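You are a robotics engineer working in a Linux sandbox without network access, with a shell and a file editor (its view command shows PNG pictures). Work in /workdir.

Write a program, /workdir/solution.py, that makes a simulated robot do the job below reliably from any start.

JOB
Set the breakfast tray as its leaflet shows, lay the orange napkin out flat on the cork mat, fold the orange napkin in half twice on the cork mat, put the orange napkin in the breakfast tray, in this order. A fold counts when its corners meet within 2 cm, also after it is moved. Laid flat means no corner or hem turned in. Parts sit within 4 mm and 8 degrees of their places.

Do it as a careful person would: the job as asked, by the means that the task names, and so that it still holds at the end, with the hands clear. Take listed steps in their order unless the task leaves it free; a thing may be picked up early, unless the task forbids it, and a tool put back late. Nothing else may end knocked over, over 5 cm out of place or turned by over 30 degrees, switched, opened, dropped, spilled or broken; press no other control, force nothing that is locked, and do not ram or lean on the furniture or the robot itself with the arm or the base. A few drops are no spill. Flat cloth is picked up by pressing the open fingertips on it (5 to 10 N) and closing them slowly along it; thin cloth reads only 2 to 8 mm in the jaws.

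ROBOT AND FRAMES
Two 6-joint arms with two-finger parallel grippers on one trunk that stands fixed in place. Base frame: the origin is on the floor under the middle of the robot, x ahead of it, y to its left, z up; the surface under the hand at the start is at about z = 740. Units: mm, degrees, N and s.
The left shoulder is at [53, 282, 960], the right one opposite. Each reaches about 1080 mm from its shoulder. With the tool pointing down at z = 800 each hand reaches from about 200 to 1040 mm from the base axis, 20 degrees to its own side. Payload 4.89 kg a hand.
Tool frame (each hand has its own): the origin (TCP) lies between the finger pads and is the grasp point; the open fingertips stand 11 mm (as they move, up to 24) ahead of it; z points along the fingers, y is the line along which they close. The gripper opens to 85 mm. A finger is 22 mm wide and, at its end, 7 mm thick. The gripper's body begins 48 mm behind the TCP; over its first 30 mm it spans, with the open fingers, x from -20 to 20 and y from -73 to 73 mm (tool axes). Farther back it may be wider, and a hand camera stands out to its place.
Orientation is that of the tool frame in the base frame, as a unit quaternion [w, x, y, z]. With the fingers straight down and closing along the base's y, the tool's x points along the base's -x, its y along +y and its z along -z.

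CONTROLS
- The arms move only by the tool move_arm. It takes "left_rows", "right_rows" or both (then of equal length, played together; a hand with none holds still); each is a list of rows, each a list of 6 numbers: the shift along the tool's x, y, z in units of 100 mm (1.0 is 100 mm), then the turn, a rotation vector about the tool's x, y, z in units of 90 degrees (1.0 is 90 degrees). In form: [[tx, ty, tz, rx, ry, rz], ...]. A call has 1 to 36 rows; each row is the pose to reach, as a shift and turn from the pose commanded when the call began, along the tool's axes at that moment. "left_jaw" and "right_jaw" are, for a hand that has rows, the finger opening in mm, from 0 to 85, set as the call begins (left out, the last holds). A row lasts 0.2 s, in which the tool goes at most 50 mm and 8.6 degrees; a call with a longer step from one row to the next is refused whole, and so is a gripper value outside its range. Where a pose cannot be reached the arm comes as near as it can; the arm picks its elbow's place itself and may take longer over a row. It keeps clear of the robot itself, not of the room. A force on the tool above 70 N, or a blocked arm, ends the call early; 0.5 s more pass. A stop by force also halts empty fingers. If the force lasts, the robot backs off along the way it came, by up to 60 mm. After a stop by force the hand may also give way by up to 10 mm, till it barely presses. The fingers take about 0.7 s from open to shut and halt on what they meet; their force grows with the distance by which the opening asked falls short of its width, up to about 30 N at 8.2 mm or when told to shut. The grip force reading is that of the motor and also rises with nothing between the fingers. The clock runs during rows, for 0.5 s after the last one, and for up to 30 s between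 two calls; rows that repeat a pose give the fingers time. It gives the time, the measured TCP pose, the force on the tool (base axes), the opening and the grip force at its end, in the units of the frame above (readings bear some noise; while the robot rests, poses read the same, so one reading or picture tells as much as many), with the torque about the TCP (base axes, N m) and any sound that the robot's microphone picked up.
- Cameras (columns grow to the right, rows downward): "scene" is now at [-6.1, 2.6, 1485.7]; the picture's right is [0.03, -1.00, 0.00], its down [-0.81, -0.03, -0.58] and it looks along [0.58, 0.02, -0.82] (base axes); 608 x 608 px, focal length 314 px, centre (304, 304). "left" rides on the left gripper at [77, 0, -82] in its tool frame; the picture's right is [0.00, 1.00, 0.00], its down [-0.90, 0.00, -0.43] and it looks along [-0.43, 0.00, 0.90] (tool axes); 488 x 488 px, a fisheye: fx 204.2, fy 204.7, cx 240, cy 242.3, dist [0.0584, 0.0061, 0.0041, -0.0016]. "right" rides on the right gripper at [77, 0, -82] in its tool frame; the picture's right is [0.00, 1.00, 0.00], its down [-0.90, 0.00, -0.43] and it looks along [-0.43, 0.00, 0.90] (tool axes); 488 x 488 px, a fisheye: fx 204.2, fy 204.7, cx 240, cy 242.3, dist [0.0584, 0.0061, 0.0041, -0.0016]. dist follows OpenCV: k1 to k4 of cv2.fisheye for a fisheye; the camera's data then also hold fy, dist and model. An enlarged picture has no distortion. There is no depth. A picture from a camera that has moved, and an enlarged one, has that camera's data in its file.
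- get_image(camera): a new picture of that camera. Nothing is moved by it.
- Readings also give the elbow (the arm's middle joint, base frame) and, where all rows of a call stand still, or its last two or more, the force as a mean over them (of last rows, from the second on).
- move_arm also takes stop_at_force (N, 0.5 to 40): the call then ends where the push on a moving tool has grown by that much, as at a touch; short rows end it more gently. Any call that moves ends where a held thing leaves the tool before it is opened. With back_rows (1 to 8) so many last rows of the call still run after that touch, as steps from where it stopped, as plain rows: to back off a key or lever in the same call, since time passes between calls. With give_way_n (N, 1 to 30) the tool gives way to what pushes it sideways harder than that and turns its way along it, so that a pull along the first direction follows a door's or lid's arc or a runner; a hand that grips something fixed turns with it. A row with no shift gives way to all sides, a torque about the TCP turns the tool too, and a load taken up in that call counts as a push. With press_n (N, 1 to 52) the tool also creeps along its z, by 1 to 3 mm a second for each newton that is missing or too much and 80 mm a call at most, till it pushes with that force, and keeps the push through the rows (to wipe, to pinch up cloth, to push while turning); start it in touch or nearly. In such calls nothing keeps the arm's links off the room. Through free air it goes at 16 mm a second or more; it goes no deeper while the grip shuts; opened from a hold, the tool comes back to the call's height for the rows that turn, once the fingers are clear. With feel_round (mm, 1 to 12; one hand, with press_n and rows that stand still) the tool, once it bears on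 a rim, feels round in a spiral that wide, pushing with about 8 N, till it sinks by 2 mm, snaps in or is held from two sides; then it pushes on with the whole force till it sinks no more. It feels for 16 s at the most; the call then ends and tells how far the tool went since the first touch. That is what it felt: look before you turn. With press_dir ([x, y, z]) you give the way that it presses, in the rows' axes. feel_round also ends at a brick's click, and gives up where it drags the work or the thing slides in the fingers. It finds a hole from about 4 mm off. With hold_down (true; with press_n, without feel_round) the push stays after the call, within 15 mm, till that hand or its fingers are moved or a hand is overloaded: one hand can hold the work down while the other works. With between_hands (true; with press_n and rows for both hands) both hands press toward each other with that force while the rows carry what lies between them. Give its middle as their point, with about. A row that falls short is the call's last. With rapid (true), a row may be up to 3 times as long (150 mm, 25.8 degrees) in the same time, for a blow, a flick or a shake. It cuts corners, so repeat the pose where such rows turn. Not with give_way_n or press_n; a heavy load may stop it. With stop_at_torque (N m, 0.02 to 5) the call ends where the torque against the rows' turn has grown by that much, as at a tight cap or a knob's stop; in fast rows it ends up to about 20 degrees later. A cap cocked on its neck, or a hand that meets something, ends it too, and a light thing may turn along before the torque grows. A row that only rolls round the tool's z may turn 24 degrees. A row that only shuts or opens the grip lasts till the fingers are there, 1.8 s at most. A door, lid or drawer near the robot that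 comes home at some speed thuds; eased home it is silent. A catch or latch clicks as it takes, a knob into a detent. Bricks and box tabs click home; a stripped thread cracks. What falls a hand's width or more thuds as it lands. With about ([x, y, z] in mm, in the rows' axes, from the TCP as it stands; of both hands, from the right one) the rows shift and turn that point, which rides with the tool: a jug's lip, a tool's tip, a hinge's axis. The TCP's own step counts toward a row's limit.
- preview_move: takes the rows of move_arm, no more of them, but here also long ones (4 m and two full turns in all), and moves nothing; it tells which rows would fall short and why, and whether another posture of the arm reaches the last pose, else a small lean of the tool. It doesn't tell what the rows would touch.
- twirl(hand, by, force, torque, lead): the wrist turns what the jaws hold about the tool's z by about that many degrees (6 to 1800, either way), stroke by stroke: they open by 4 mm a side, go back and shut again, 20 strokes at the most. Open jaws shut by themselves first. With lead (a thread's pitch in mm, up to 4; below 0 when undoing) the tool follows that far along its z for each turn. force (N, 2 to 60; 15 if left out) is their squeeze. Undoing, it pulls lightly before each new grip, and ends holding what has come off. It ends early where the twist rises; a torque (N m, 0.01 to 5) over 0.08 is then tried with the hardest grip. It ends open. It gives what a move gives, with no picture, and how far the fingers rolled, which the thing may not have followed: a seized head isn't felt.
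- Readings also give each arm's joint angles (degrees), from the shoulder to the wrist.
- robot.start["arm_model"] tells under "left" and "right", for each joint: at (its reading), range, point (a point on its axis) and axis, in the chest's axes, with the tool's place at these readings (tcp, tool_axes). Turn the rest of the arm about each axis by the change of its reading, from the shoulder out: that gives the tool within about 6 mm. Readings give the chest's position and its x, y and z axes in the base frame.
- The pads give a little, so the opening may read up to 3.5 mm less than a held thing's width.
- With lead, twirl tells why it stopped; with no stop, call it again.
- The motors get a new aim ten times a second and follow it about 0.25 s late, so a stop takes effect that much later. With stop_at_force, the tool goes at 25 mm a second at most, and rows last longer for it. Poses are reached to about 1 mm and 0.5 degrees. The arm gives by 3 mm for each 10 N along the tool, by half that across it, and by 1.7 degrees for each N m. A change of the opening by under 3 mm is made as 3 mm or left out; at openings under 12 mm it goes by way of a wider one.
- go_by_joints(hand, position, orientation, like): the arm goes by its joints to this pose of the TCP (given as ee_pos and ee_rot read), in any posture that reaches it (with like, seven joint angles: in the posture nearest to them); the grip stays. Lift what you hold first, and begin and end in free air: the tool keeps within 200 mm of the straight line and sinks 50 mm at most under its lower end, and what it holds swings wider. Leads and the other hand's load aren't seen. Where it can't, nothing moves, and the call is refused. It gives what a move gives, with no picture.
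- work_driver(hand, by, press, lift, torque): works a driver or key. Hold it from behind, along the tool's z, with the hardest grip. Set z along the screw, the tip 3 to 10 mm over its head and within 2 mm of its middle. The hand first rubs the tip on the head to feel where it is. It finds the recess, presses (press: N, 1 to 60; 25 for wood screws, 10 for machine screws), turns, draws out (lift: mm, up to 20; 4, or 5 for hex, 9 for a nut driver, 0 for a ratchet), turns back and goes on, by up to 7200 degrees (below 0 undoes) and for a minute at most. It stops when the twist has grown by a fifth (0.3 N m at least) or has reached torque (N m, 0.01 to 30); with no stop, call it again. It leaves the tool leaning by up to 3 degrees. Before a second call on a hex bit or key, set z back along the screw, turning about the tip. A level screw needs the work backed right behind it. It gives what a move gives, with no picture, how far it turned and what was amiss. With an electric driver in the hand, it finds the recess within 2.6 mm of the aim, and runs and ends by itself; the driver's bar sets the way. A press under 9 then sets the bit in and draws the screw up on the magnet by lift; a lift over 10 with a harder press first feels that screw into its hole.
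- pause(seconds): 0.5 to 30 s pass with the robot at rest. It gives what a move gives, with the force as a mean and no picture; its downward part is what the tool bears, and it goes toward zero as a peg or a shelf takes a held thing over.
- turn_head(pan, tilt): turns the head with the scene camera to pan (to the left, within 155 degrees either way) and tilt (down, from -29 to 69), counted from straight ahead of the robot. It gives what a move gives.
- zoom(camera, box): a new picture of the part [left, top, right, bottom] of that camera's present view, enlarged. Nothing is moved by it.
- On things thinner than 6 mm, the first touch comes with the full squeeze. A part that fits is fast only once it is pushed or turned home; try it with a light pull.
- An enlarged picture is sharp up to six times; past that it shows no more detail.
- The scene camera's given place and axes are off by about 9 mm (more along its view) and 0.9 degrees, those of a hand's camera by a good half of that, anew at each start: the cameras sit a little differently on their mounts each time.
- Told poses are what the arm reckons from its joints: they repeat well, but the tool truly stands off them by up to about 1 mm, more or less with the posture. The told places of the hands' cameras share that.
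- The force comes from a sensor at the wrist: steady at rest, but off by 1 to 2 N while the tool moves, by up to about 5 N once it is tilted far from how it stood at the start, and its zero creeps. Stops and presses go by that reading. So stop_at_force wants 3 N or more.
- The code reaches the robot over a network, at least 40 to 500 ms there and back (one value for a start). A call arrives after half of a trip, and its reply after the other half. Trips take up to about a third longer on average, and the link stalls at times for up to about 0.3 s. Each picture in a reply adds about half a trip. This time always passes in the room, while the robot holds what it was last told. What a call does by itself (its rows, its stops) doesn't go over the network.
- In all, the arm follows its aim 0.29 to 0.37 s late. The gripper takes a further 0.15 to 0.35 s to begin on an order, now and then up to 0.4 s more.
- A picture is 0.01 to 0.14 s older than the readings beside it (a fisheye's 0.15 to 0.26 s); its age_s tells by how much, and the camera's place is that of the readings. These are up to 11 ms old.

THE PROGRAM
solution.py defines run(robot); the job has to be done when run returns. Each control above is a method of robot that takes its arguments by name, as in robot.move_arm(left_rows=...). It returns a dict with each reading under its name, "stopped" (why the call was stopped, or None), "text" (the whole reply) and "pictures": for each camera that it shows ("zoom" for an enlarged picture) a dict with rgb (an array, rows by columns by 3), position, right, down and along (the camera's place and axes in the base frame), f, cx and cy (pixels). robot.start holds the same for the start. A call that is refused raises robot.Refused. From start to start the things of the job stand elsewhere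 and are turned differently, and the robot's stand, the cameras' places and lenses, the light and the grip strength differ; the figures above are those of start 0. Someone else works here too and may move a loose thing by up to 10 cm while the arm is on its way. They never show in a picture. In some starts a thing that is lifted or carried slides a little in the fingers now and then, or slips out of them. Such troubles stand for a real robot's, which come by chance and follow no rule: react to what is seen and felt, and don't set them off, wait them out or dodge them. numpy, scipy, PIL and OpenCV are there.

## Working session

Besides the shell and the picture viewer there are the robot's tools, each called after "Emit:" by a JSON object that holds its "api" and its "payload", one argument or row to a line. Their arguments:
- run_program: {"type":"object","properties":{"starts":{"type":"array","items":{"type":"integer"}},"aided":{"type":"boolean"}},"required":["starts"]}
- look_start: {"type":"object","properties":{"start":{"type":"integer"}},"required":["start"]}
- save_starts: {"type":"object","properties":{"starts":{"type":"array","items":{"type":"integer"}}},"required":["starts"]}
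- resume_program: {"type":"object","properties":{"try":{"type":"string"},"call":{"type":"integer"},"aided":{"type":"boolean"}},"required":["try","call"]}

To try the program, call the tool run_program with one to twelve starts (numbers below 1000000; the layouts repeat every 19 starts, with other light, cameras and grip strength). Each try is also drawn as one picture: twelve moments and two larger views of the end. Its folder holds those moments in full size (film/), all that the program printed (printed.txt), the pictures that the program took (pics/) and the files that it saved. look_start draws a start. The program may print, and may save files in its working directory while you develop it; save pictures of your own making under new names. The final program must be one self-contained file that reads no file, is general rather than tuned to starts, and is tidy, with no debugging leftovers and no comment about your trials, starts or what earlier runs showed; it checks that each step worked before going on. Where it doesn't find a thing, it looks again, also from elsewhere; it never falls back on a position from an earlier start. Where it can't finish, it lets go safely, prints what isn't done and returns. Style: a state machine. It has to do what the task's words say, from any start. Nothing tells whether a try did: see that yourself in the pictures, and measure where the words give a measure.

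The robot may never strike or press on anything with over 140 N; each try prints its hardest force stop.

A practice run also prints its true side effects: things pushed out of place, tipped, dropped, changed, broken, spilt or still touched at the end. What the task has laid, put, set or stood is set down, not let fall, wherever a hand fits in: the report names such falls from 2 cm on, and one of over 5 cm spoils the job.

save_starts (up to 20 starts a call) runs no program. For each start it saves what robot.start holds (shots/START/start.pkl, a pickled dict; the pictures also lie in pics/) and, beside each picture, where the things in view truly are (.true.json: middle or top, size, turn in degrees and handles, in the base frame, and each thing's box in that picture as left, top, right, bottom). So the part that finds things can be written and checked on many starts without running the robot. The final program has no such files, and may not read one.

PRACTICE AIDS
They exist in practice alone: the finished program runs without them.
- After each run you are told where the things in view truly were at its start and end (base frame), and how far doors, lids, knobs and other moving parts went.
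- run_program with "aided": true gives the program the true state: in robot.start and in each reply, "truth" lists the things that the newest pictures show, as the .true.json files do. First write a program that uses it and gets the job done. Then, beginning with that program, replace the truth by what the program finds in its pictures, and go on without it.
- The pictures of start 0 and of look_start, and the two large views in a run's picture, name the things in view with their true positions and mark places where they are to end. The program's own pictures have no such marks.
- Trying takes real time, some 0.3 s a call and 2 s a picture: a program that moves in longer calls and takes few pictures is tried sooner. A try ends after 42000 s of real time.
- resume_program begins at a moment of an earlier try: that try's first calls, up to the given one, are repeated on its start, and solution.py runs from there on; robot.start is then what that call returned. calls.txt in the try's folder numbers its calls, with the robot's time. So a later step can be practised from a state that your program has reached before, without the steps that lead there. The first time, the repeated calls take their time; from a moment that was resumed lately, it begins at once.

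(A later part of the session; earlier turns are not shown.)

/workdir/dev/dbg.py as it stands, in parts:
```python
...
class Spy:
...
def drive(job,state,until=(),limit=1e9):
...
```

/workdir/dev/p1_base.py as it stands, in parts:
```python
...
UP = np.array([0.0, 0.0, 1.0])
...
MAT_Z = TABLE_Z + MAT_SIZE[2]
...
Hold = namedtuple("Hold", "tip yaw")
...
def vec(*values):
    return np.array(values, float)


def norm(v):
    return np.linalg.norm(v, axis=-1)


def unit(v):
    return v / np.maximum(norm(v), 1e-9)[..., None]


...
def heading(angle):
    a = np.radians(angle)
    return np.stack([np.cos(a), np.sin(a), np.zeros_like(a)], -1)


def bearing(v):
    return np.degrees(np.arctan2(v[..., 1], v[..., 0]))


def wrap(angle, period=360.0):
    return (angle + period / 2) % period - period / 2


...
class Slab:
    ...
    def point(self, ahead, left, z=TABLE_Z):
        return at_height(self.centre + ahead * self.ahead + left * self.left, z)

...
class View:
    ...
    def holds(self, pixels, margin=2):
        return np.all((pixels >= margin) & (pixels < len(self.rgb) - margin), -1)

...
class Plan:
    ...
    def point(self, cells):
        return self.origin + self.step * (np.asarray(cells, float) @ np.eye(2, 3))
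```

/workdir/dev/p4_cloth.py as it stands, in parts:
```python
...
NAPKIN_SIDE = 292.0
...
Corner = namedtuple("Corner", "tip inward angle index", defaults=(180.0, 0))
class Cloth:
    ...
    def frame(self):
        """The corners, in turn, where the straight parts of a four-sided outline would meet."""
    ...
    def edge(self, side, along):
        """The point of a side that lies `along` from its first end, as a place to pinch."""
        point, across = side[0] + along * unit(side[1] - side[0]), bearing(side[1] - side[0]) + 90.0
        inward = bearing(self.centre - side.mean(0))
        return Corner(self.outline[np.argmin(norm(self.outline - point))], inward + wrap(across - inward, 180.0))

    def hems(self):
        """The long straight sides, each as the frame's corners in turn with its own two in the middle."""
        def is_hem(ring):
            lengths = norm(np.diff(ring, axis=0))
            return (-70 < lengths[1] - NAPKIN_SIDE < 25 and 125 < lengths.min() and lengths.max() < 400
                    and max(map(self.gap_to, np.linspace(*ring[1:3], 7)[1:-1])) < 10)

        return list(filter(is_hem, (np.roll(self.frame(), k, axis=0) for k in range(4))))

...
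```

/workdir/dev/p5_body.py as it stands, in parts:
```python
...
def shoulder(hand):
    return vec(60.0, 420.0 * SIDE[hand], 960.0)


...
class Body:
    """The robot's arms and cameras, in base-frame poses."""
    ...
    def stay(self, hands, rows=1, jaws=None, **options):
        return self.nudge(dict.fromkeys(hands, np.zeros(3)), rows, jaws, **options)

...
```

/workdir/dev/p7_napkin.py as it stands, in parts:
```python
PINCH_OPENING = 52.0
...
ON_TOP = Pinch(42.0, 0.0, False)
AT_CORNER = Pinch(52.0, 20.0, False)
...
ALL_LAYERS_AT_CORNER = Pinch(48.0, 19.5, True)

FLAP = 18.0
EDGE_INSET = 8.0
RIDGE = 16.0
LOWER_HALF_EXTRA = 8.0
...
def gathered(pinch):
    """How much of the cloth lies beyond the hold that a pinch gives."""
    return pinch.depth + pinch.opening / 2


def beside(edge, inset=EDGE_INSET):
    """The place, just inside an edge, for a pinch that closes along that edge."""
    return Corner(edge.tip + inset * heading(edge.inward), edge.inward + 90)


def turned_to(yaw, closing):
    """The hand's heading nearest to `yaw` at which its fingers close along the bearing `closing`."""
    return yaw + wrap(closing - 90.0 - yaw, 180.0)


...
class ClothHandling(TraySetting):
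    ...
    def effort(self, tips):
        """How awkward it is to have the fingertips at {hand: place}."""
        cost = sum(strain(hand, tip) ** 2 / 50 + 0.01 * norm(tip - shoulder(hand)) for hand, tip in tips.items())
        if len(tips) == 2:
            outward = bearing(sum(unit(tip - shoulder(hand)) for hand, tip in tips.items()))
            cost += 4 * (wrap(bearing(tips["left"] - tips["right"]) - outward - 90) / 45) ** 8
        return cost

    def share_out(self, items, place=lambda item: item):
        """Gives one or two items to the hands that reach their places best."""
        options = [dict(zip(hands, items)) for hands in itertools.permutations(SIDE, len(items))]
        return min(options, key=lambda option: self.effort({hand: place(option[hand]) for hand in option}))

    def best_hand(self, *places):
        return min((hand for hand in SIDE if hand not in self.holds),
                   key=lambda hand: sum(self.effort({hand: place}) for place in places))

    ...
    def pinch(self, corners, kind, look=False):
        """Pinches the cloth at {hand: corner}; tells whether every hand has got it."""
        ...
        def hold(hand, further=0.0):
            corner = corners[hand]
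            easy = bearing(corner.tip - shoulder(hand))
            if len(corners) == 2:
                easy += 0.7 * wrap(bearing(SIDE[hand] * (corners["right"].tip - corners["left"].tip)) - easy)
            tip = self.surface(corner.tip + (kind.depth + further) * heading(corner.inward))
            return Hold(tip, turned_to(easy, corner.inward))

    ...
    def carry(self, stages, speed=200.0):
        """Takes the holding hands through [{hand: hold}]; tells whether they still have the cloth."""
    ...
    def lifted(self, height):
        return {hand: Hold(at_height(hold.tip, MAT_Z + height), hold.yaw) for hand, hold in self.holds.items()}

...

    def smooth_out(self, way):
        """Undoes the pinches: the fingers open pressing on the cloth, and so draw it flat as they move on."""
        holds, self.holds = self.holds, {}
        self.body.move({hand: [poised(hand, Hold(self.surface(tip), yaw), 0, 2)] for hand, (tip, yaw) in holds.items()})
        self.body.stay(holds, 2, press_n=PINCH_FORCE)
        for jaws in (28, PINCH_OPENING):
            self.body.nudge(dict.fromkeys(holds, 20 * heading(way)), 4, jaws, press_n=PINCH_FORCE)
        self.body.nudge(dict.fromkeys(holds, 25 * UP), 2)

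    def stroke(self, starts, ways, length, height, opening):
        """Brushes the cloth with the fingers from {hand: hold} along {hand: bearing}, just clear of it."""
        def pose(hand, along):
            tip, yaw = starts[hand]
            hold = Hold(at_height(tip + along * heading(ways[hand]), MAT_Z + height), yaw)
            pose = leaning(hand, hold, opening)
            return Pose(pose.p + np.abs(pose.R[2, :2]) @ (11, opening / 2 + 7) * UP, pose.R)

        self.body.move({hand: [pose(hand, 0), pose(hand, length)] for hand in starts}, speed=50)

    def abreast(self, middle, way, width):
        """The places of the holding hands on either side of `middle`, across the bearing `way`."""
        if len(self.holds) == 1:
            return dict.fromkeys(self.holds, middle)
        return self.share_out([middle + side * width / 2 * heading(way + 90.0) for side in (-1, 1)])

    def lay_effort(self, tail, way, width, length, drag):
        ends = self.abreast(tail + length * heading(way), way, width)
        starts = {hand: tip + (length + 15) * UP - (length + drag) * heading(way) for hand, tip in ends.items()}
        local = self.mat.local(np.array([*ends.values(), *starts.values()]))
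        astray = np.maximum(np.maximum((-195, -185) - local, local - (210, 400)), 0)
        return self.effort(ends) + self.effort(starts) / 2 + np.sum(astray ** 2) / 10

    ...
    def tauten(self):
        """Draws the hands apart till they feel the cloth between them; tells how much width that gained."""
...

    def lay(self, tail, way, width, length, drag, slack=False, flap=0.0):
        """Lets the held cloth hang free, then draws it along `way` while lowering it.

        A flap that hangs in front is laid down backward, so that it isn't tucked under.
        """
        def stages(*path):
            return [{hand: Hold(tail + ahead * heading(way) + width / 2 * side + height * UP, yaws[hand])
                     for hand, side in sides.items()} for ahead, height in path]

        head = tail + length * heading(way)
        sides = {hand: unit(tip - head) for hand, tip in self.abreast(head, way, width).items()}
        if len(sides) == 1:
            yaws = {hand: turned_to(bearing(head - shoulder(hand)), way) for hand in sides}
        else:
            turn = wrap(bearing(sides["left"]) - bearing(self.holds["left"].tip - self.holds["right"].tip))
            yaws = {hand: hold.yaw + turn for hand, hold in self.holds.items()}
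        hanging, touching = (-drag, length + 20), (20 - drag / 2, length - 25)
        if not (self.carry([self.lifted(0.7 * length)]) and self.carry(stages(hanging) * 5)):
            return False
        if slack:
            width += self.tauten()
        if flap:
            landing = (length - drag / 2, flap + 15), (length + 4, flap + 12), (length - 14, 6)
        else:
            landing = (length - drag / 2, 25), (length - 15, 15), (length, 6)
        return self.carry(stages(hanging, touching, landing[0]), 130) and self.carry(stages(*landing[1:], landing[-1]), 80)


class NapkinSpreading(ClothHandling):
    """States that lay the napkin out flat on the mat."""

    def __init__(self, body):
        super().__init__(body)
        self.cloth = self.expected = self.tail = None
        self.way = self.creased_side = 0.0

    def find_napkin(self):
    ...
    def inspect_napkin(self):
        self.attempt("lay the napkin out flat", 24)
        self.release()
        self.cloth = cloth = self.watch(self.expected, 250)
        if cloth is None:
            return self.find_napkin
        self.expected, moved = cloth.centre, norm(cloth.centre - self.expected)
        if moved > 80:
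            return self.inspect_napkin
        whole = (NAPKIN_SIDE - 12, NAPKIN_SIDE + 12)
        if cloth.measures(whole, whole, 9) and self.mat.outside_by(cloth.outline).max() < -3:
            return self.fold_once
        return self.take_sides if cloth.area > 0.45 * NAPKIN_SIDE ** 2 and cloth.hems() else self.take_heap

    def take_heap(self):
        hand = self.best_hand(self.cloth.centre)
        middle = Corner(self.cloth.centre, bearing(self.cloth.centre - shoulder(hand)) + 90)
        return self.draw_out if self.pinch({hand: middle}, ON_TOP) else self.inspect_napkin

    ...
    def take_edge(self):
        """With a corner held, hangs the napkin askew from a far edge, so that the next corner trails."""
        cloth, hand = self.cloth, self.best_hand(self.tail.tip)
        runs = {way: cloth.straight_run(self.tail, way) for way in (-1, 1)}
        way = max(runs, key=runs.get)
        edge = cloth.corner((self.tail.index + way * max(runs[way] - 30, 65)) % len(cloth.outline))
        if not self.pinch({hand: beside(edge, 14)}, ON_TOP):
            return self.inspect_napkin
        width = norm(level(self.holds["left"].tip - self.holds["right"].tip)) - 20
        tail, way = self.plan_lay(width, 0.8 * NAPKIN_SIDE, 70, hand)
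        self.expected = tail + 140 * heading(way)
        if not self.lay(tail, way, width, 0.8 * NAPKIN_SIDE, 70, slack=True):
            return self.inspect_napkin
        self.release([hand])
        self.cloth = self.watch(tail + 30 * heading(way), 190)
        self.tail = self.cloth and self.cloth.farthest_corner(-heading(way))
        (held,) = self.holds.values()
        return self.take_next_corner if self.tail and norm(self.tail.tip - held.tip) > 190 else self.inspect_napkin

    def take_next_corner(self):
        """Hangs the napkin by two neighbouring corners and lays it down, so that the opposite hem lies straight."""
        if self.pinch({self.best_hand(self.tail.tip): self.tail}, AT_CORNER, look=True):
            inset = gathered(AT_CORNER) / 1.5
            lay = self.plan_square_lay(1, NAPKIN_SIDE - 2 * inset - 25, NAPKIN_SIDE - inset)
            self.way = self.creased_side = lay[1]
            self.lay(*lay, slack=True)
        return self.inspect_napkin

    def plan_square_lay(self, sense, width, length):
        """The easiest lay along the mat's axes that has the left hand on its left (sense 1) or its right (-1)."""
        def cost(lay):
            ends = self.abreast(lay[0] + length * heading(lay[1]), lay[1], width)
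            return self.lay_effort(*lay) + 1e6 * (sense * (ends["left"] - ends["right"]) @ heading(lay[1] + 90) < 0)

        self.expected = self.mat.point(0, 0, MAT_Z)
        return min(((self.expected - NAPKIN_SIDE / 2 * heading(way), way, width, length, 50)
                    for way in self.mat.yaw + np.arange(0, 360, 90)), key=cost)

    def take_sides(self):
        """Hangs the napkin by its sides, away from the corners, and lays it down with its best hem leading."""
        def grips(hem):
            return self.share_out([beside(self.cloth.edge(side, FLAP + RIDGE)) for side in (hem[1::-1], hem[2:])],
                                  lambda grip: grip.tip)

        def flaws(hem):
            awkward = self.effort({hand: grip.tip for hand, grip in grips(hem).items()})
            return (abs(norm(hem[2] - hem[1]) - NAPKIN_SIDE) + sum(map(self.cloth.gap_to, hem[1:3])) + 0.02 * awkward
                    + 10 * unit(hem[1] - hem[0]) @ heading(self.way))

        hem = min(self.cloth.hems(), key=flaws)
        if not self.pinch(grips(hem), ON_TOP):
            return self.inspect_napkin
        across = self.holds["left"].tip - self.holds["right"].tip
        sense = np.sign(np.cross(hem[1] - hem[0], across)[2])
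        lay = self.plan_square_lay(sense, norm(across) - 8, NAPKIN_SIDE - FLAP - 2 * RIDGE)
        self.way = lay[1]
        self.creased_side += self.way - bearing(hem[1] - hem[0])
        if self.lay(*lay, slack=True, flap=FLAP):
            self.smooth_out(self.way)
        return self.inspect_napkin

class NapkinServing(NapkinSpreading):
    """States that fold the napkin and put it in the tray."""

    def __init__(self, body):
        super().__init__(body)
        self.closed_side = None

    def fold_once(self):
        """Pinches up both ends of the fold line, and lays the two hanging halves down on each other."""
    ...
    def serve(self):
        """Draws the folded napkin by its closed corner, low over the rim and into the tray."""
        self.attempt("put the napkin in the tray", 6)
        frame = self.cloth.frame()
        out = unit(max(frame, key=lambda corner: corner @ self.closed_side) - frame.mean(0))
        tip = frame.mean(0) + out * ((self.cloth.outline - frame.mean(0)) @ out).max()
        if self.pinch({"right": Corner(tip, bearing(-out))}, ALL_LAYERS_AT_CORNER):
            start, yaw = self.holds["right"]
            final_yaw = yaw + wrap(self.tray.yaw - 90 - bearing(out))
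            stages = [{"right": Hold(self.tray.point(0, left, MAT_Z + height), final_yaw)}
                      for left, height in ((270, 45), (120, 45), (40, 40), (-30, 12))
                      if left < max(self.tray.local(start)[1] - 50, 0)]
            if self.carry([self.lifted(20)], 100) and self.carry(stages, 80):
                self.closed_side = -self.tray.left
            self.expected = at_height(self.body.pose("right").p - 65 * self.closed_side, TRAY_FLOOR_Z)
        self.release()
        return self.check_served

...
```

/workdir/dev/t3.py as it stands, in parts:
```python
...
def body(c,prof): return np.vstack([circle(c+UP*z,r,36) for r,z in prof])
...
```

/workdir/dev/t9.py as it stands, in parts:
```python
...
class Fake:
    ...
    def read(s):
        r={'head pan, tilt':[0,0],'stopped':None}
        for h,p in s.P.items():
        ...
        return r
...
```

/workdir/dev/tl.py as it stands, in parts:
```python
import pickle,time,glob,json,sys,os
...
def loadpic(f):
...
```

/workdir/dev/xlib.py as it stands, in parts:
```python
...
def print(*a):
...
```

View /workdir/pics/m.png

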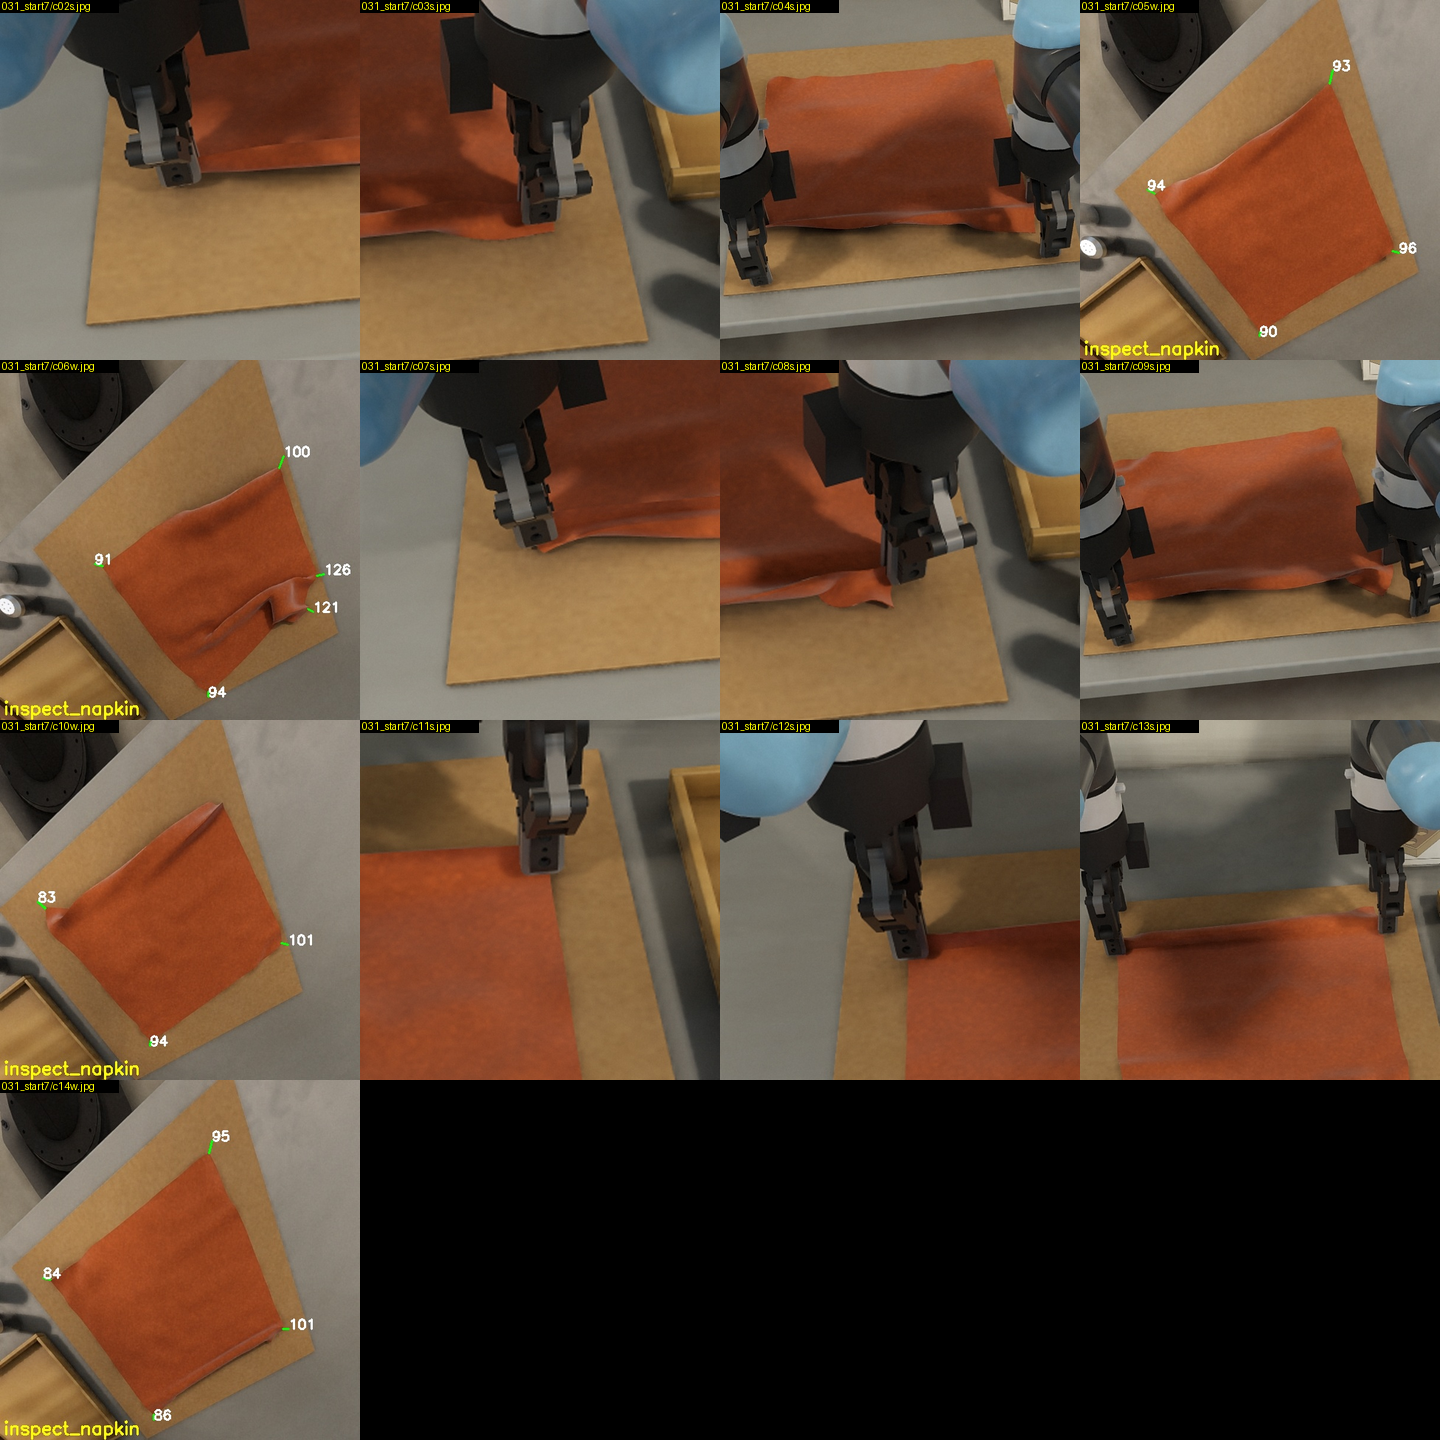

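```bash
cd /workdir
head -16 dev/old_p7b.txt | grep -E "Pinch\(|INSET"
cat > /tmp/ru.py <<'E'
import glob,re,numpy as np,json
rows=[]
for d in sorted(glob.glob('runs/0[012]*_start*')):
    try: L=open(d+'/log.txt').read().split('\n')
    except: continue
    nap=None; st=''; prevop={}
    for i,l in enumerate(L):
        if l.startswith('STATE'): st=l.split()[1]
        if l.startswith('     nap'):
            try: nap=np.array(json.loads(l[l.index('[['):l.index(']]')+2]))
            except: pass
        if l.startswith('  [') and 'move_arm' in l:
            hs=re.findall(r'\| ([lr]) \[([^]]*)\] o(-?[\d.]+) g([\d.]+)',l)
            if 'jaw=0.0' in l and 'press_n' in l and nap is not None and st in('take_tail','take_hem','take_edge'):
                after=None
                for m in L[i+1:i+4]:
                    if m.startswith('     nap'): after=np.array(json.loads(m[m.index('[['):m.index(']]')+2])); break
                if after is not None:
                  for h,p,o,g in hs:
                    p=np.array(eval(p)); k=np.argmin(np.linalg.norm((nap-p)[:,:2],axis=1)); dd=np.linalg.norm((nap[k]-p)[:2])
                    if dd<45: rows.append((st,round(prevop[h]),round(dd),int(nap[k,2]),int(after[k,2]),round(np.linalg.norm((after[k]-p)[:2])),float(o),round(float(g)),d[5:]))
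            for h,p,o,g in hs: prevop[h]=float(o)
rows.sort(key=lambda r:(r[0]=='take_hem',round(r[1]/5),r[2]))
for r in rows:
    if r[-1][:3] in('021','022'): print(r[0][5],*r[1:-1],r[-1][2:].replace('start',''),end=' | ')
E
python3 /tmp/ru.py
```

```text
ON_TOP = Pinch(42.0, 0.0, False)
AT_CORNER = Pinch(52.0, 20.0, False)
AT_EDGE = Pinch(52.0, 20.0, False)
ALL_LAYERS_AT_EDGE = Pinch(40.0, 15.5, True)
ALL_LAYERS_AT_CORNER = Pinch(48.0, 19.5, True)
HEM_INSET = 40.0
e 8 10 752 752 4 3.1 9 1_10 | t 16 4 744 744 3 2.0 33 1_5 | t 14 7 765 765 1 3.2 5 1_14 | t 13 8 758 760 6 3.1 5 1_11 | t 15 8 759 754 7 1.7 34 1_11 | t 16 9 771 769 8 2.3 30 1_0 | t 14 11 754 755 6 2.1 43 1_1 | t 16 11 751 750 3 2.0 35 1_11 | t 16 12 750 750 4 2.4 32 1_11 | t 17 12 741 741 3 0.8 33 1_5 | t 17 13 751 752 4 2.1 34 1_10 | t 16 13 744 750 7 2.0 6 1_14 | t 15 13 755 756 3 2.3 29 1_5 | t 16 14 746 749 2 2.1 20 1_0 | t 16 14 753 754 3 2.1 30 1_0 | t 15 14 748 750 4 2.1 43 1_1 | t 16 14 752 753 6 2.3 43 1_1 | t 16 14 753 760 17 6.8 8 1_10 | t 17 14 752 748 1 1.6 36 1_14 | t 17 14 744 745 14 2.9 36 1_14 | t 17 14 745 747 2 2.0 7 1_17 | t 16 14 749 749 5 1.9 23 1_2 | t 16 15 743 744 9 5.7 6 1_0 | t 16 15 744 745 0 1.6 34 1_10 | t 13 15 763 764 12 4.1 5 1_11 | e 16 15 755 755 4 2.7 8 1_11 | t 17 15 749 751 2 4.3 4 1_14 | t 15 16 763 764 8 6.0 8 1_10 | t 15 16 748 748 11 2.3 36 1_14 | t 14 17 744 744 10 2.8 42 1_1 | t 16 17 755 753 5 2.3 33 1_10 | t 16 17 767 767 3 5.6 4 1_5 | t 13 17 744 750 14 2.3 12 1_5 | t 17 19 747 745 20 2.3 7 1_1 | t 17 19 744 744 8 2.0 14 1_14 | t 15 19 770 772 9 2.0 36 1_14 | t 16 21 743 744 18 2.8 38 1_1 | t 15 24 747 749 26 2.9 7 1_5 | t 15 25 744 744 31 2.7 8 1_0 | t 16 25 758 760 14 1.6 22 1_17 | t 15 26 744 744 23 3.2 8 1_1 | t 17 28 747 748 22 2.1 30 1_0 | t 14 31 753 757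 27 1.6 43 1_1 | t 16 31 746 751 21 2.3 34 1_10 | t 16 34 750 753 27 2.1 30 1_0 | t 16 34 750 747 29 2.9 8 1_5 | t 16 36 753 753 32 2.3 9 1_5 | t 16 38 744 743 38 2.3 24 1_10 | e 17 39 744 741 53 0.0 23 1_0 | t 18 15 752 752 5 2.9 5 1_17 | e 18 15 743 743 17 1.6 22 1_17 | t 42 24 743 743 8 6.8 32 2_14 | t 42 25 743 743 5 2.1 30 2_0 | t 42 27 757 761 28 5.2 5 2_14 | e 42 27 759 752 27 2.0 23 2_3 | t 42 30 743 743 11 2.3 21 2_4 | t 42 31 740 740 10 1.9 21 2_2 | t 42 32 743 743 14 2.1 30 2_0 | t 42 32 743 743 10 2.9 5 2_14 | e 42 32 743 743 12 2.6 5 2_3 | t 42 33 743 743 13 2.0 12 2_14 | e 42 36 745 750 33 5.2 8 2_14 | e 42 37 744 744 34 2.1 30 2_0 | t 42 39 743 743 17 1.7 26 2_3 | e 42 41 748 744 41 2.0 37 2_15 | t 43 12 743 743 18 2.4 23 2_2 | t 43 28 743 743 9 2.3 5 2_10 | t 43 29 773 768 42 2.0 35 2_14 | t 43 30 743 743 20 5.7 4 2_2 | e 43 31 743 743 8 2.1 12 2_0 | e 43 31 743 743 11 2.0 6 2_4 | e 43 34 743 743 3 2.1 34 2_10 | t 43 35 743 744 14 2.4 23 2_2 | t 43 39 744 744 23 4.3 22 2_2 | t 52 21 746 751 6 2.7 5 2_11 | t 52 22 746 749 2 2.1 43 2_1 | e 52 22 746 752 2 1.7 25 2_7 | e 52 23 744 744 3 2.0 33 2_5 | t 52 39 744 744 34 2.3 33 2_5 | t 53 14 741 740 18 5.6 4 2_17 | t 53 15 757 755 3 2.4 10 2_11 | t 54 18 749 756 8 2.3 2 2_17 | e 53 19 751 755 7 1.6 43 2_1 | t 54 19 742 741 16 0.0 17 2_17 | t 53 20 759 765 5 2.0 36 2_15 | t 53 20 744 744 3 2.0 36 2_15 | e 53 20 747 757 11 1.7 37 2_15 | e 53 20 744 743 2 2.0 22 2_17 | e 53 21 744 748 2 2.0 8 2_11 | t 53 21 743 745 2 2.1 26 2_7 | e 53 24 761 770 2 2.0 5 2_15 | t 53 26 752 749 12 2.3 33 2_5 | h 12 12 807 807 12 1.9 7 1_2 | h 12 20 766 764 23 4.3 2 1_2 | h 12 22 764 770 21 1.6 22 1_17 | h 12 31 756 756 27 4.1 3 1_2 | h 12 32 748 748 23 2.0 22 1_17 | h 12 34 744 745 30 2.3 3 1_17 | h 12 40 746 747 37 2.3 2 1_17 | h 12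 40 749 748 32 4.3 6 1_2 | h 12 42 757 757 25 3.5 5 1_2 | h 12 45 744 744 39 2.4 2 1_2 | h 14 19 754 754 23 1.6 23 1_2 | h 14 34 759 770 24 2.4 23 1_2 | h 13 35 760 761 27 1.9 23 1_2 | h 13 36 760 756 33 2.4 3 1_2 | h 13 37 745 744 37 1.9 23 1_2 | h 52 17 760 772 18 10.4 31 2_10 | h 52 34 754 744 20 2.3 6 2_1 | h 52 38 744 744 20 2.3 8 2_1 | h 52 40 751 757 29 2.3 8 2_3 | h 52 44 744 748 36 6.8 14 2_4 | h 53 27 746 743 9 2.0 26 2_3 | h 53 37 744 746 28 2.1 33 2_10 | h 53 39 744 745 30 2.3 8 2_10 | h 53 41 746 751 31 7.2 7 2_4 | h 53 42 746 747 31 10.4 30 2_10 | h 53 42 746 744 34 2.0 19 2_3 | h 53 42 753 746 42 2.0 20 2_4 | h 53 42 744 744 33 5.2 17 2_7 | h 53 43 749 756 29 1.6 42 2_1 | h 53 44 744 744 22 2.1 43 2_1 | h 53 44 751 758 32 2.0 22 2_4 | h 53 44 744 744 39 10.7 26 2_7 | h 53 45 746 748 37 5.0 4 2_3 | 
```

```bash
cd /workdir; for s in 5 7 1; do echo == $s; ./lg 022_start$s | awk '/STATE take_edge/{f=1} f' | awk '/RESULT/{print; exit} {print}' | grep -v -E "TEXT|-> cloth" | tail -24 | cut -c1-150; done
```

```text
== 5
 [75 188.2s] r=5 | r [751,99,769] o52.0 g0.1 
 [76 189.6s] press_n=7.0 r=3 | r [751,99,764] o52.4 g2.5 
 nap [[773,99,744],[545,-61,744],[580,59,744],[599,264,754]] 0.69 779.0
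 [77 192.4s] press_n=7.0 r=3 r_jaw=0.0 | r [750,101,768] o2.0 g33.0 
 nap [[750,99,744],[557,-63,744],[580,59,744],[600,263,754]] 0.71 779.0
 [78 194.3s] l=5 r=5 | l [589,260,948] o2.3 g32.7 | r [751,99,945] o2.0 g33.0 
 nap [[751,97,922],[646,-6,744],[598,195,744],[601,263,929]] 0.46 953.0
 [79 198.9s] l=18 r=18 | l [491,128,1049] o2.3 g33.0 | r [491,-78,1048] o1.6 g32.9 
 nap [[492,-80,1024],[491,-76,771],[525,189,816],[491,118,1029]] 0.15 1054.0
 [80 201.8s] stop_at_force=3.5 r=29 l=29 | l [491,140,1048] o2.3 g33.2 | r [491,-90,1048] o1.6 g33.1 
 nap [[492,-93,1025],[486,-74,773],[515,191,811],[491,130,1029]] 0.11 1053.0
 -> TAUT gain 19 span 225 [-0,-2,-0] [-0,3,-0]
 [81 206.3s] r=17 l=17 | l [782,137,791] o2.3 g32.9 | r [782,-89,790] o2.0 g33.4 
 nap [[781,-92,767],[525,-84,745],[561,197,744],[790,130,771]] 0.86 796.0
 [82 208.2s] r=5 l=5 | l [814,136,774] o2.3 g33.2 | r [812,-88,773] o2.0 g33.3 
 nap [[811,-90,750],[553,-98,745],[574,185,744],[822,129,754]] 0.89 779.0
 [83 210.2s] r=1 r_jaw=52.0 l=1 l_jaw=52.0 | l [813,136,773] o52.4 g0.1 | r [812,-88,773] o52.8 g0.2 
 nap [[833,-97,745],[553,-98,745],[574,185,744],[822,130,763]] 0.91 767.0
 [86 213.8s] r=9 l=9 | l [867,189,766] o52.4 g0.0 | r [866,-141,766] o52.8 g0.0 
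 nap [[845,-114,746],[554,-98,744],[573,185,744],[864,169,754]] 0.96 754.0
STATE inspect_napkin
 [87 219.1s] r=22 r_jaw=85.0 l=22 l_jaw=85.0 | l [763,-17,1038] o85.2 g0.1 | r [424,-642,1115] o85.2 g0.1 
 nap [[845,-114,746],[554,-98,745],[573,185,744],[858,167,761]] 0.96 761.0
RESULT inspect_napkin sides [295.4 300.9 286.2 286] gaps [3.6 4.9 0.7 6] | open 0.96 top 761.0 z [746. 745. 744. 761.] d01,12,23,30,02,13 [291.4 283.6
== 7
 [62 155.6s] r=5 | r [741,93,768] o52.1 g0.1 
 [63 157.1s] press_n=7.0 r=3 | r [741,93,764] o52.5 g1.5 
 nap [[601,66,747],[589,273,754],[762,88,746],[547,-78,744]] 0.68 764.0
 [64 159.5s] press_n=7.0 r=3 r_jaw=0.0 | r [740,94,768] o1.7 g25.4 
 nap [[602,66,745],[589,273,754],[741,97,752],[547,-79,744]] 0.69 764.0
 [65 161.6s] l=5 r=5 | l [587,272,950] o2.1 g26.2 | r [741,92,946] o1.7 g25.9 
 nap [[607,211,751],[587,273,931],[742,95,931],[623,-12,744]] 0.46 939.0
 [66 166.0s] l=17 r=17 | l [491,128,1047] o2.1 g25.6 | r [491,-76,1047] o1.7 g25.3 
 nap [[531,183,795],[491,130,1028],[491,-75,1032],[497,-92,765]] 0.13 1037.0
 [67 169.4s] stop_at_force=3.5 r=29 l=29 | l [491,144,1048] o2.1 g25.8 | r [491,-94,1048] o1.7 g25.6 
 nap [[513,180,791],[491,147,1029],[491,-92,1033],[486,-93,769]] 0.12 1037.0
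 -> TAUT gain 28 span 234 [0,-2,-0] [-0,3,-0]
 [68 173.8s] r=17 l=17 | l [781,143,791] o2.1 g25.5 | r [783,-90,793] o1.7 g25.5 
 nap [[549,192,744],[781,144,772],[785,-89,777],[512,-92,743]] 0.89 781.0
 [69 175.7s] r=5 l=5 | l [812,142,772] o2.1 g26.0 | r [812,-92,773] o1.7 g25.9 
 nap [[560,187,744],[812,144,753],[814,-90,758],[538,-98,744]] 0.92 762.0
 [70 177.6s] r=1 r_jaw=52.0 l=1 l_jaw=52.0 | l [812,142,772] o52.1 g0.0 | r [812,-91,773] o52.1 g0.0 
 nap [[560,187,744],[815,140,760],[820,-101,763],[538,-98,744]] 0.94 763.0
 [73 181.1s] r=9 l=9 | l [865,195,766] o52.5 g0.4 | r [866,-144,766] o52.1 g0.1 
 nap [[567,193,744],[861,183,744],[836,-104,749],[549,-89,744]] 0.98 751.0
STATE inspect_napkin
 [74 186.5s] r=22 r_jaw=85.0 l=22 l_jaw=85.0 | l [762,-14,1040] o85.3 g0.0 | r [424,-647,1120] o84.8 g0.1 
 nap [[568,194,744],[858,180,754],[837,-103,749],[550,-88,744]] 0.97 757.0
RESULT inspect_napkin sides [293.2 299.1 289.9 287] gaps [1.2 6.1 0.4 6. ] | open 0.97 top 757.0 z [744. 754. 749. 744.] d01,12,23,30,02,13 [290.5 283
== 1
 nap [[587,147,761],[530,340,755],[673,127,750],[493,35,744]] 0.5 775.0
 [63 164.7s] press_n=7.0 r=3 | r [655,134,763] o52.9 g1.8 
 nap [[587,146,759],[530,340,755],[672,128,751],[493,35,744]] 0.5 774.0
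 [64 167.9s] press_n=7.0 r=3 r_jaw=0.0 | r [654,135,767] o1.6 g42.6 
 nap [[608,142,755],[530,339,755],[657,142,755],[493,35,744]] 0.52 775.0
 [65 169.9s] l=5 r=5 | l [532,339,949] o2.1 g42.5 | r [655,134,945] o1.6 g42.9 
 nap [[596,268,760],[530,340,931],[658,140,933],[530,35,744]] 0.4 937.0
 [66 174.2s] l=15 r=15 | l [442,277,1048] o2.1 g42.7 | r [443,70,1048] o1.6 g42.6 
 nap [[464,302,780],[442,282,1030],[443,77,1036],[458,34,769]] 0.13 1037.0
 [67 177.7s] stop_at_force=3.5 r=28 l=28 | l [442,294,1048] o2.1 g43.0 | r [443,53,1048] o1.6 g42.2 
 nap [[454,306,784],[442,299,1030],[443,60,1035],[442,43,767]] 0.12 1043.0
 -> TAUT gain 29 span 235 [0,-3,0] [-0,2,-0]
 [68 182.4s] r=17 l=17 | l [732,294,790] o2.1 g42.2 | r [733,55,790] o1.6 g43.6 
 nap [[498,302,744],[730,298,772],[738,60,778],[462,40,742]] 0.91 779.0
 [69 184.5s] r=5 l=5 | l [762,292,773] o2.1 g43.3 | r [764,59,773] o1.6 g42.2 
 nap [[500,314,750],[760,296,755],[768,63,761],[488,38,744]] 0.93 762.0
 [70 186.6s] r=1 r_jaw=52.0 l=1 l_jaw=52.0 | l [762,292,773] o51.5 g0.0 | r [764,58,773] o52.4 g0.1 
 nap [[500,314,750],[767,300,759],[777,40,754],[488,38,744]] 0.95 759.0
 [73 190.6s] r=9 l=9 | l [815,346,765] o52.0 g0.7 | r [816,5,766] o52.4 g0.1 
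 nap [[516,333,749],[805,342,744],[794,51,749],[509,52,744]] 0.97 753.0
STATE inspect_napkin
 [74 196.0s] r=22 r_jaw=85.0 l=22 l_jaw=85.0 | l [717,146,1040] o85.1 g0.0 | r [457,-579,1122] o85.1 g0.2 
 nap [[518,335,749],[794,330,762],[795,52,749],[509,53,744]] 0.95 763.0
RESULT inspect_napkin sides [296. 302. 289.7 285] gaps [ 4.7 14.2 1.9 4] | open 0.95 top 763.0 z [749. 762. 749. 744.] d01,12,23,30,02,13 [276.4 278.3
```

```bash
cd /workdir
cp dev/p7_napkin.py dev/old_p7c.txt
python3 - <<'E'
import re
p='dev/p7_napkin.py'; s=open(p).read()
def cut(s,a,b,new=''):
    i=s.index(a); j=s.index(b,i); return s[:i]+new+s[j:]
s=s.replace("FLAP = 18.0\nEDGE_INSET = 8.0\n","")
s=cut(s,"def beside(","def turned_to(")
s=cut(s,"    def smooth_out(","    def stroke(")
s=cut(s,"    def lay(self","class NapkinSpreading",'''    def lay(self, tail, way, width, length, drag, slack=False, by_corners=False):
        """Lets the held cloth hang free, then draws it along `way` while lowering it."""
        def stages(yaws, *path):
            return [{hand: Hold(tail + ahead * heading(way) + width / 2 * side + height * UP, yaws[hand])
                     for hand, side in sides.items()} for ahead, height in path]

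        head = tail + length * heading(way)
        sides = {hand: unit(tip - head) for hand, tip in self.abreast(head, way, width).items()}
        if len(sides) == 1:
            hanging = {hand: turned_to(bearing(head - shoulder(hand)), way) for hand in sides}
        else:
            turn = wrap(bearing(sides["left"]) - bearing(self.holds["left"].tip - self.holds["right"].tip))
            hanging = {hand: hold.yaw + turn for hand, hold in self.holds.items()}
        lying = hanging
        if by_corners:
            hanging = {hand: turned_to(yaw, way) for hand, yaw in hanging.items()}
            lying = {hand: turned_to(yaw, bearing(sides[hand] + heading(way))) for hand, yaw in hanging.items()}
        free, touching, low = (-drag, length + 20), (20 - drag / 2, length - 25), (length - drag / 2, 25)
        if not (self.carry([self.lifted(0.7 * length)]) and self.carry(stages(hanging, free) * 5)):
            return False
        if slack:
            width += self.tauten()
        return (self.carry(stages(hanging, free, touching) + stages(lying, low), 130)
                and self.carry(stages(lying, (length - 15, 15), (length, 6), (length, 6)), 80))


''')
s=s.replace("self.pinch({hand: beside(edge, 14)}, ON_TOP)","self.pinch({hand: Corner(edge.tip + 14 * heading(edge.inward), edge.inward + 90)}, ON_TOP)")
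s=s.replace("        self.way = self.creased_side = 0.0\n","        self.creased_side = self.turned_area = 0.0\n")
s=cut(s,"        return self.take_sides if","\n    def take_heap",'''        worth_turning = cloth.area > np.clip(1.05 * self.turned_area, *vec(0.55, 0.86) * NAPKIN_SIDE ** 2)
        return self.take_corners if worth_turning and cloth.hems() else self.take_heap
''')
s=s.replace('''    def take_heap(self):
        hand =''','''    def take_heap(self):
        self.turned_area = 0.0
        hand =''')
s=cut(s,"    def take_next_corner(","class NapkinServing",'''    def take_next_corner(self):
        if self.pinch({self.best_hand(self.tail.tip): self.tail}, AT_CORNER, look=True):
            self.spread()
        return self.inspect_napkin

    def take_corners(self):
        """Takes the best hem by its corners, and turns the napkin over like a page."""
        def grips(hem):
            return self.share_out([self.cloth.corner_between(*hem[k:k + 3]) for k in (0, 1)], lambda grip: grip.tip)

        def flaws(hem):
            awkward = self.effort({hand: grip.tip for hand, grip in grips(hem).items()})
            return abs(norm(hem[2] - hem[1]) - NAPKIN_SIDE) + sum(map(self.cloth.gap_to, hem[1:3])) + 0.02 * awkward

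        hem = min(self.cloth.hems(), key=flaws)
        self.turned_area = self.cloth.area
        if self.pinch(grips(hem), AT_CORNER, look=True):
            self.spread(np.sign(np.cross(hem[0] - hem[1], self.holds["left"].tip - self.holds["right"].tip)[2]))
        return self.inspect_napkin

    def spread(self, sense=0):
        """Lays the napkin square on the mat by the two corners in hand, and brushes them out.

        With `sense` 1 the left hand stays on the left of the way it goes, with -1 on the right.
        """
        inset = gathered(AT_CORNER) / 1.5
        width, length = NAPKIN_SIDE - 2 * inset - 25, NAPKIN_SIDE - inset

        def cost(lay):
            ends = self.abreast(lay[0] + length * heading(lay[1]), lay[1], width)
            return self.lay_effort(*lay) + 1500 * (sense * (ends["left"] - ends["right"]) @ heading(lay[1] + 90) < 0)

        self.expected = self.mat.point(0, 0, MAT_Z)
        lay = min(((self.expected - (NAPKIN_SIDE / 2 + 14) * heading(way), way, width, length, 60)
                   for way in self.mat.yaw + np.arange(0, 360, 90)), key=cost)
        self.creased_side = lay[1]
        if self.lay(*lay, slack=True, by_corners=True):
            holds, self.holds = self.holds, {}
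            self.body.stay(holds, jaws=PINCH_OPENING)
            outward = {hand: bearing(hold.tip - self.expected) for hand, hold in holds.items()}
            self.stroke(holds, outward, 75, 2.5, PINCH_OPENING)


''')
open(p,'w').write(s)
p='dev/p4_cloth.py'; s=open(p).read()
s=s.replace('''    def hems(self):''','''    def corner_between(self, before, apex, after):
        """Where the outline crosses the line that halves an angle of its frame, as a place to pinch."""
        inward = unit(unit(before - apex) + unit(after - apex))
        return Corner(apex + inward * ((self.outline - apex) @ inward).min(), bearing(inward))

    def hems(self):''')
open(p,'w').write(s)
p='dev/p7_napkin.py'; s=open(p).read()
s=cut(s,"        frame = self.cloth.frame()\n        out = unit(max","            start, yaw = self.holds[\"right\"]",'''        frame = self.cloth.frame()
        corner = self.cloth.corner_between(*np.roll(frame, 1 - np.argmax(frame @ self.closed_side), axis=0)[:3])
        if self.pinch({"right": corner}, ALL_LAYERS_AT_CORNER):
''')
s=s.replace("wrap(self.tray.yaw - 90 - bearing(out))","wrap(self.tray.yaw + 90 - corner.inward)")
open(p,'w').write(s)
E
cat > dev/e6.py <<'E'
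def run(robot):
    spy=Spy(robot); job=NapkinServing(Body(spy)); job.waiting=[]
    s=drive(job,job.find_mat,limit=340)
    drive(job,s,until=('take_heap','take_tail','take_corners'),limit=480)
E
cat dev/t9.py
```

```text
exec(open('/workdir/dev/tl.py').read())
class Fake:
    def __init__(s):
        s.P={h:Pose(vec(600,300*SIDE[h],1050),tool_down(0)) for h in SIDE}; s.o=dict.fromkeys(SIDE,85.); s.start=s.read(); s.bad=0; s.lean=0
    def read(s):
        r={'head pan, tilt':[0,0],'stopped':None}
        for h,p in s.P.items():
            r[h+'_ee_pos']=p.p; r[h+'_ee_rot']=np.roll(Rotation.from_matrix(p.R).as_quat(),1); r[h+'_opening']=s.o[h]; r[h+'_gripper_force']=20
        return r
    def move_arm(s,**k):
        for h in SIDE:
            if h+'_rows' in k:
                p=last=s.P[h]
                for r in np.array(k[h+'_rows']):
                    q=Pose(p.p+p.R@r[:3]*100,p.R@Rotation.from_rotvec(r[3:]*np.pi/2).as_matrix())
                    assert norm(q.p-last.p)<50.01 and turn_between(q,last)<8.6
                    s.bad+=not reaches(h,q); last=q; s.lean=max(s.lean,np.degrees(np.arccos(min(1,-q.R[2,2]))))
                s.P[h]=q
                if h+'_jaw' in k: s.o[h]=max(2,k[h+'_jaw'])
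        return s.read()
def rect(c,a,b,yaw): return Cloth(np.array([Slab((1,1,1),c[0],c[1],yaw).point(i*a/2,j*b/2,MAT_Z) for i,j in ((1,1),(-1,1),(-1,-1),(1,-1))]))
for m in ((463,125,0),(613,-25,0),(713,125,0),(813,175,0),(663,-486,-45)):
    f=Fake(); j=NapkinServing(Body(f)); j.mat=Slab(MAT_SIZE,*m); j.tray=Slab(TRAY_SIZE,*j.mat.point(25,-385)[:2],m[2]); j.facing=.7*m[2]; print(m)
    for hs,w,l,n,d in 0*((['left'],0,366,'right',100),(['right'],0,366,'left',100),(SIDE,290,234,'left',70),(SIDE,290,234,'right',70)):
        j.holds=dict.fromkeys(hs); t0=time.time(); tail,way=j.plan_lay(w,l,d,n)
        print('  ',len(hs),n,j.mat.local(tail).round(),way-m[2],end=';')
    j.holds={}; print()
    _lay=j.lay
    def lay(*a,**k): print('   lay',j.mat.local(a[0]).round(),a[1]-m[2],end=''); return _lay(*a,**k)
    j.lay=lay
    j.cloth=rect(j.mat.point(-15,0),292,292,m[2])
    for st,w in ((j.take_sides,None),(j.inspect_napkin,lambda c,h:rect(c,292,292,j.way)),(j.fold_once,lambda c,h:rect(c,146,292,bearing(j.closed_side))),(j.fold_twice,None),(j.check_square,lambda c,h:rect(c,146,146,m[2])),(j.serve,None),(j.check_served,lambda c,h:rect(c,146,146,m[2]+45))):
        j.watch=w; f.bad=f.lean=0; n=st(); print('  ',st.__name__,'->',n and n.__name__,'bad',f.bad,'lean',int(f.lean),j.mat.local(j.expected).round())
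```

```bash
cd /workdir; sed -i 's/j.take_sides/j.take_corners/; s/292,292,j.way/292,292,j.creased_side/' dev/t9.py; python3 dev/t9.py; ./mk p1_base.py p2_see.py p3_parts.py p4_cloth.py p5_body.py p6_tray.py p7_napkin.py dbg.py e6.py
```

```text
(463, 125, 0)

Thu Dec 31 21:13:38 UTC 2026Traceback (most recent call last):
  File "/workdir/dev/t9.py", line 33, in <module>
    j.watch=w; f.bad=f.lean=0; n=st(); print('  ',st.__name__,'->',n and n.__name__,'bad',f.bad,'lean',int(f.lean),j.mat.local(j.expected).round())
                                 ~~^^
  File "/workdir/dev/p7_napkin.py", line 310, in take_corners
    if self.pinch(grips(hem), AT_CORNER, look=True):
       ~~~~~~~~~~^^^^^^^^^^^^^^^^^^^^^^^^^^^^^^^^^^
  File "/workdir/dev/p7_napkin.py", line 96, in pinch
    views = {hand: find_cloth(body.zoom(hand, circle(corner.tip, 65)), corner.tip, 90)
                              ~~~~~~~~~^^^^^^^^^^^^^^^^^^^^^^^^^^^^^^
  File "/workdir/dev/p5_body.py", line 177, in zoom
    self.look(camera)
    ~~~~~~~~~^^^^^^^^
  File "/workdir/dev/p5_body.py", line 170, in look
    picture = self.robot.get_image(camera=camera)["pictures"][camera]
              ^^^^^^^^^^^^^^^^^^^^
AttributeError: 'Fake' object has no attribute 'get_image'
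```

```bash
cd /workdir; sed -i 's/^    j.lay=lay$/    j.lay=lay; _p=j.pinch; j.pinch=lambda c,k,look=False:_p(c,k)/' dev/t9.py; python3 dev/t9.py
```

```text
(463, 125, 0)

   lay [160.  -0.] 180   take_corners -> inspect_napkin bad 0 lean 0 [0. 0.]
   inspect_napkin -> fold_once bad 0 lean 0 [0. 0.]
   lay [-60. -20.] 0   fold_once -> fold_twice bad 0 lean 0 [ 13. -20.]
   fold_twice -> check_square bad 0 lean 1 [ 8. 53.]
   check_square -> serve bad 0 lean 0 [ 8. 53.]
   serve -> check_served bad 0 lean 1 [  25. -350.]
   check_served -> None bad 0 lean 0 [  25. -350.]
(613, -25, 0)

   lay [-160.   -0.] 0   take_corners -> inspect_napkin bad 0 lean 0 [0. 0.]
   inspect_napkin -> fold_once bad 0 lean 0 [0. 0.]
   lay [140. -20.] 180   fold_once -> fold_twice bad 0 lean 0 [ 67. -20.]
   fold_twice -> check_square bad 0 lean 1 [72. 53.]
   check_square -> serve bad 0 lean 0 [72. 53.]
   serve -> check_served bad 0 lean 1 [  25. -350.]
   check_served -> None bad 0 lean 0 [  25. -350.]
(713, 125, 0)

   lay [-160.   -0.] 0   take_corners -> inspect_napkin bad 0 lean 0 [0. 0.]
   inspect_napkin -> fold_once bad 0 lean 0 [0. 0.]
   lay [ 40. -20.] 180   fold_once -> fold_twice bad 0 lean 0 [-33. -20.]
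   fold_twice -> check_square bad 0 lean 1 [-28.  53.]
   check_square -> serve bad 0 lean 0 [-28.  53.]
   serve -> check_served bad 0 lean 1 [  25. -350.]
   check_served -> None bad 0 lean 0 [  25. -350.]
(813, 175, 0)

   lay [-160.   -0.] 0   take_corners -> inspect_napkin bad 0 lean 11 [0. 0.]
   inspect_napkin -> fold_once bad 0 lean 0 [0. 0.]
   lay [-20. -20.] 180   fold_once -> fold_twice bad 0 lean 11 [-93. -20.]
   fold_twice -> check_square bad 0 lean 1 [-88.  53.]
   check_square -> serve bad 0 lean 0 [-88.  53.]
   serve -> check_served bad 0 lean 1 [  25. -350.]
   check_served -> None bad 0 lean 0 [  25. -350.]
(663, -486, -45)

   lay [  -0. -160.] 90   take_corners -> inspect_napkin bad 0 lean 46 [0. 0.]
   inspect_napkin -> fold_once bad 0 lean 0 [ 0. -0.]
   lay [-20. 160.] 270   fold_once -> fold_twice bad 0 lean 10 [-20.  87.]
   fold_twice -> check_square bad 0 lean 4 [53. 92.]
   check_square -> serve bad 0 lean 0 [53. 92.]
   serve -> check_served bad 0 lean 1 [  25. -350.]
   check_served -> None bad 0 lean 0 [  25. -350.]
```

```bash
cd /workdir; ./mk p1_base.py p2_see.py p3_parts.py p4_cloth.py p5_body.py p6_tray.py p7_napkin.py dbg.py e6.py; ls runs | tail -2
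```

```text
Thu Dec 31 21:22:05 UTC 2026
030_start7
031_start7
```

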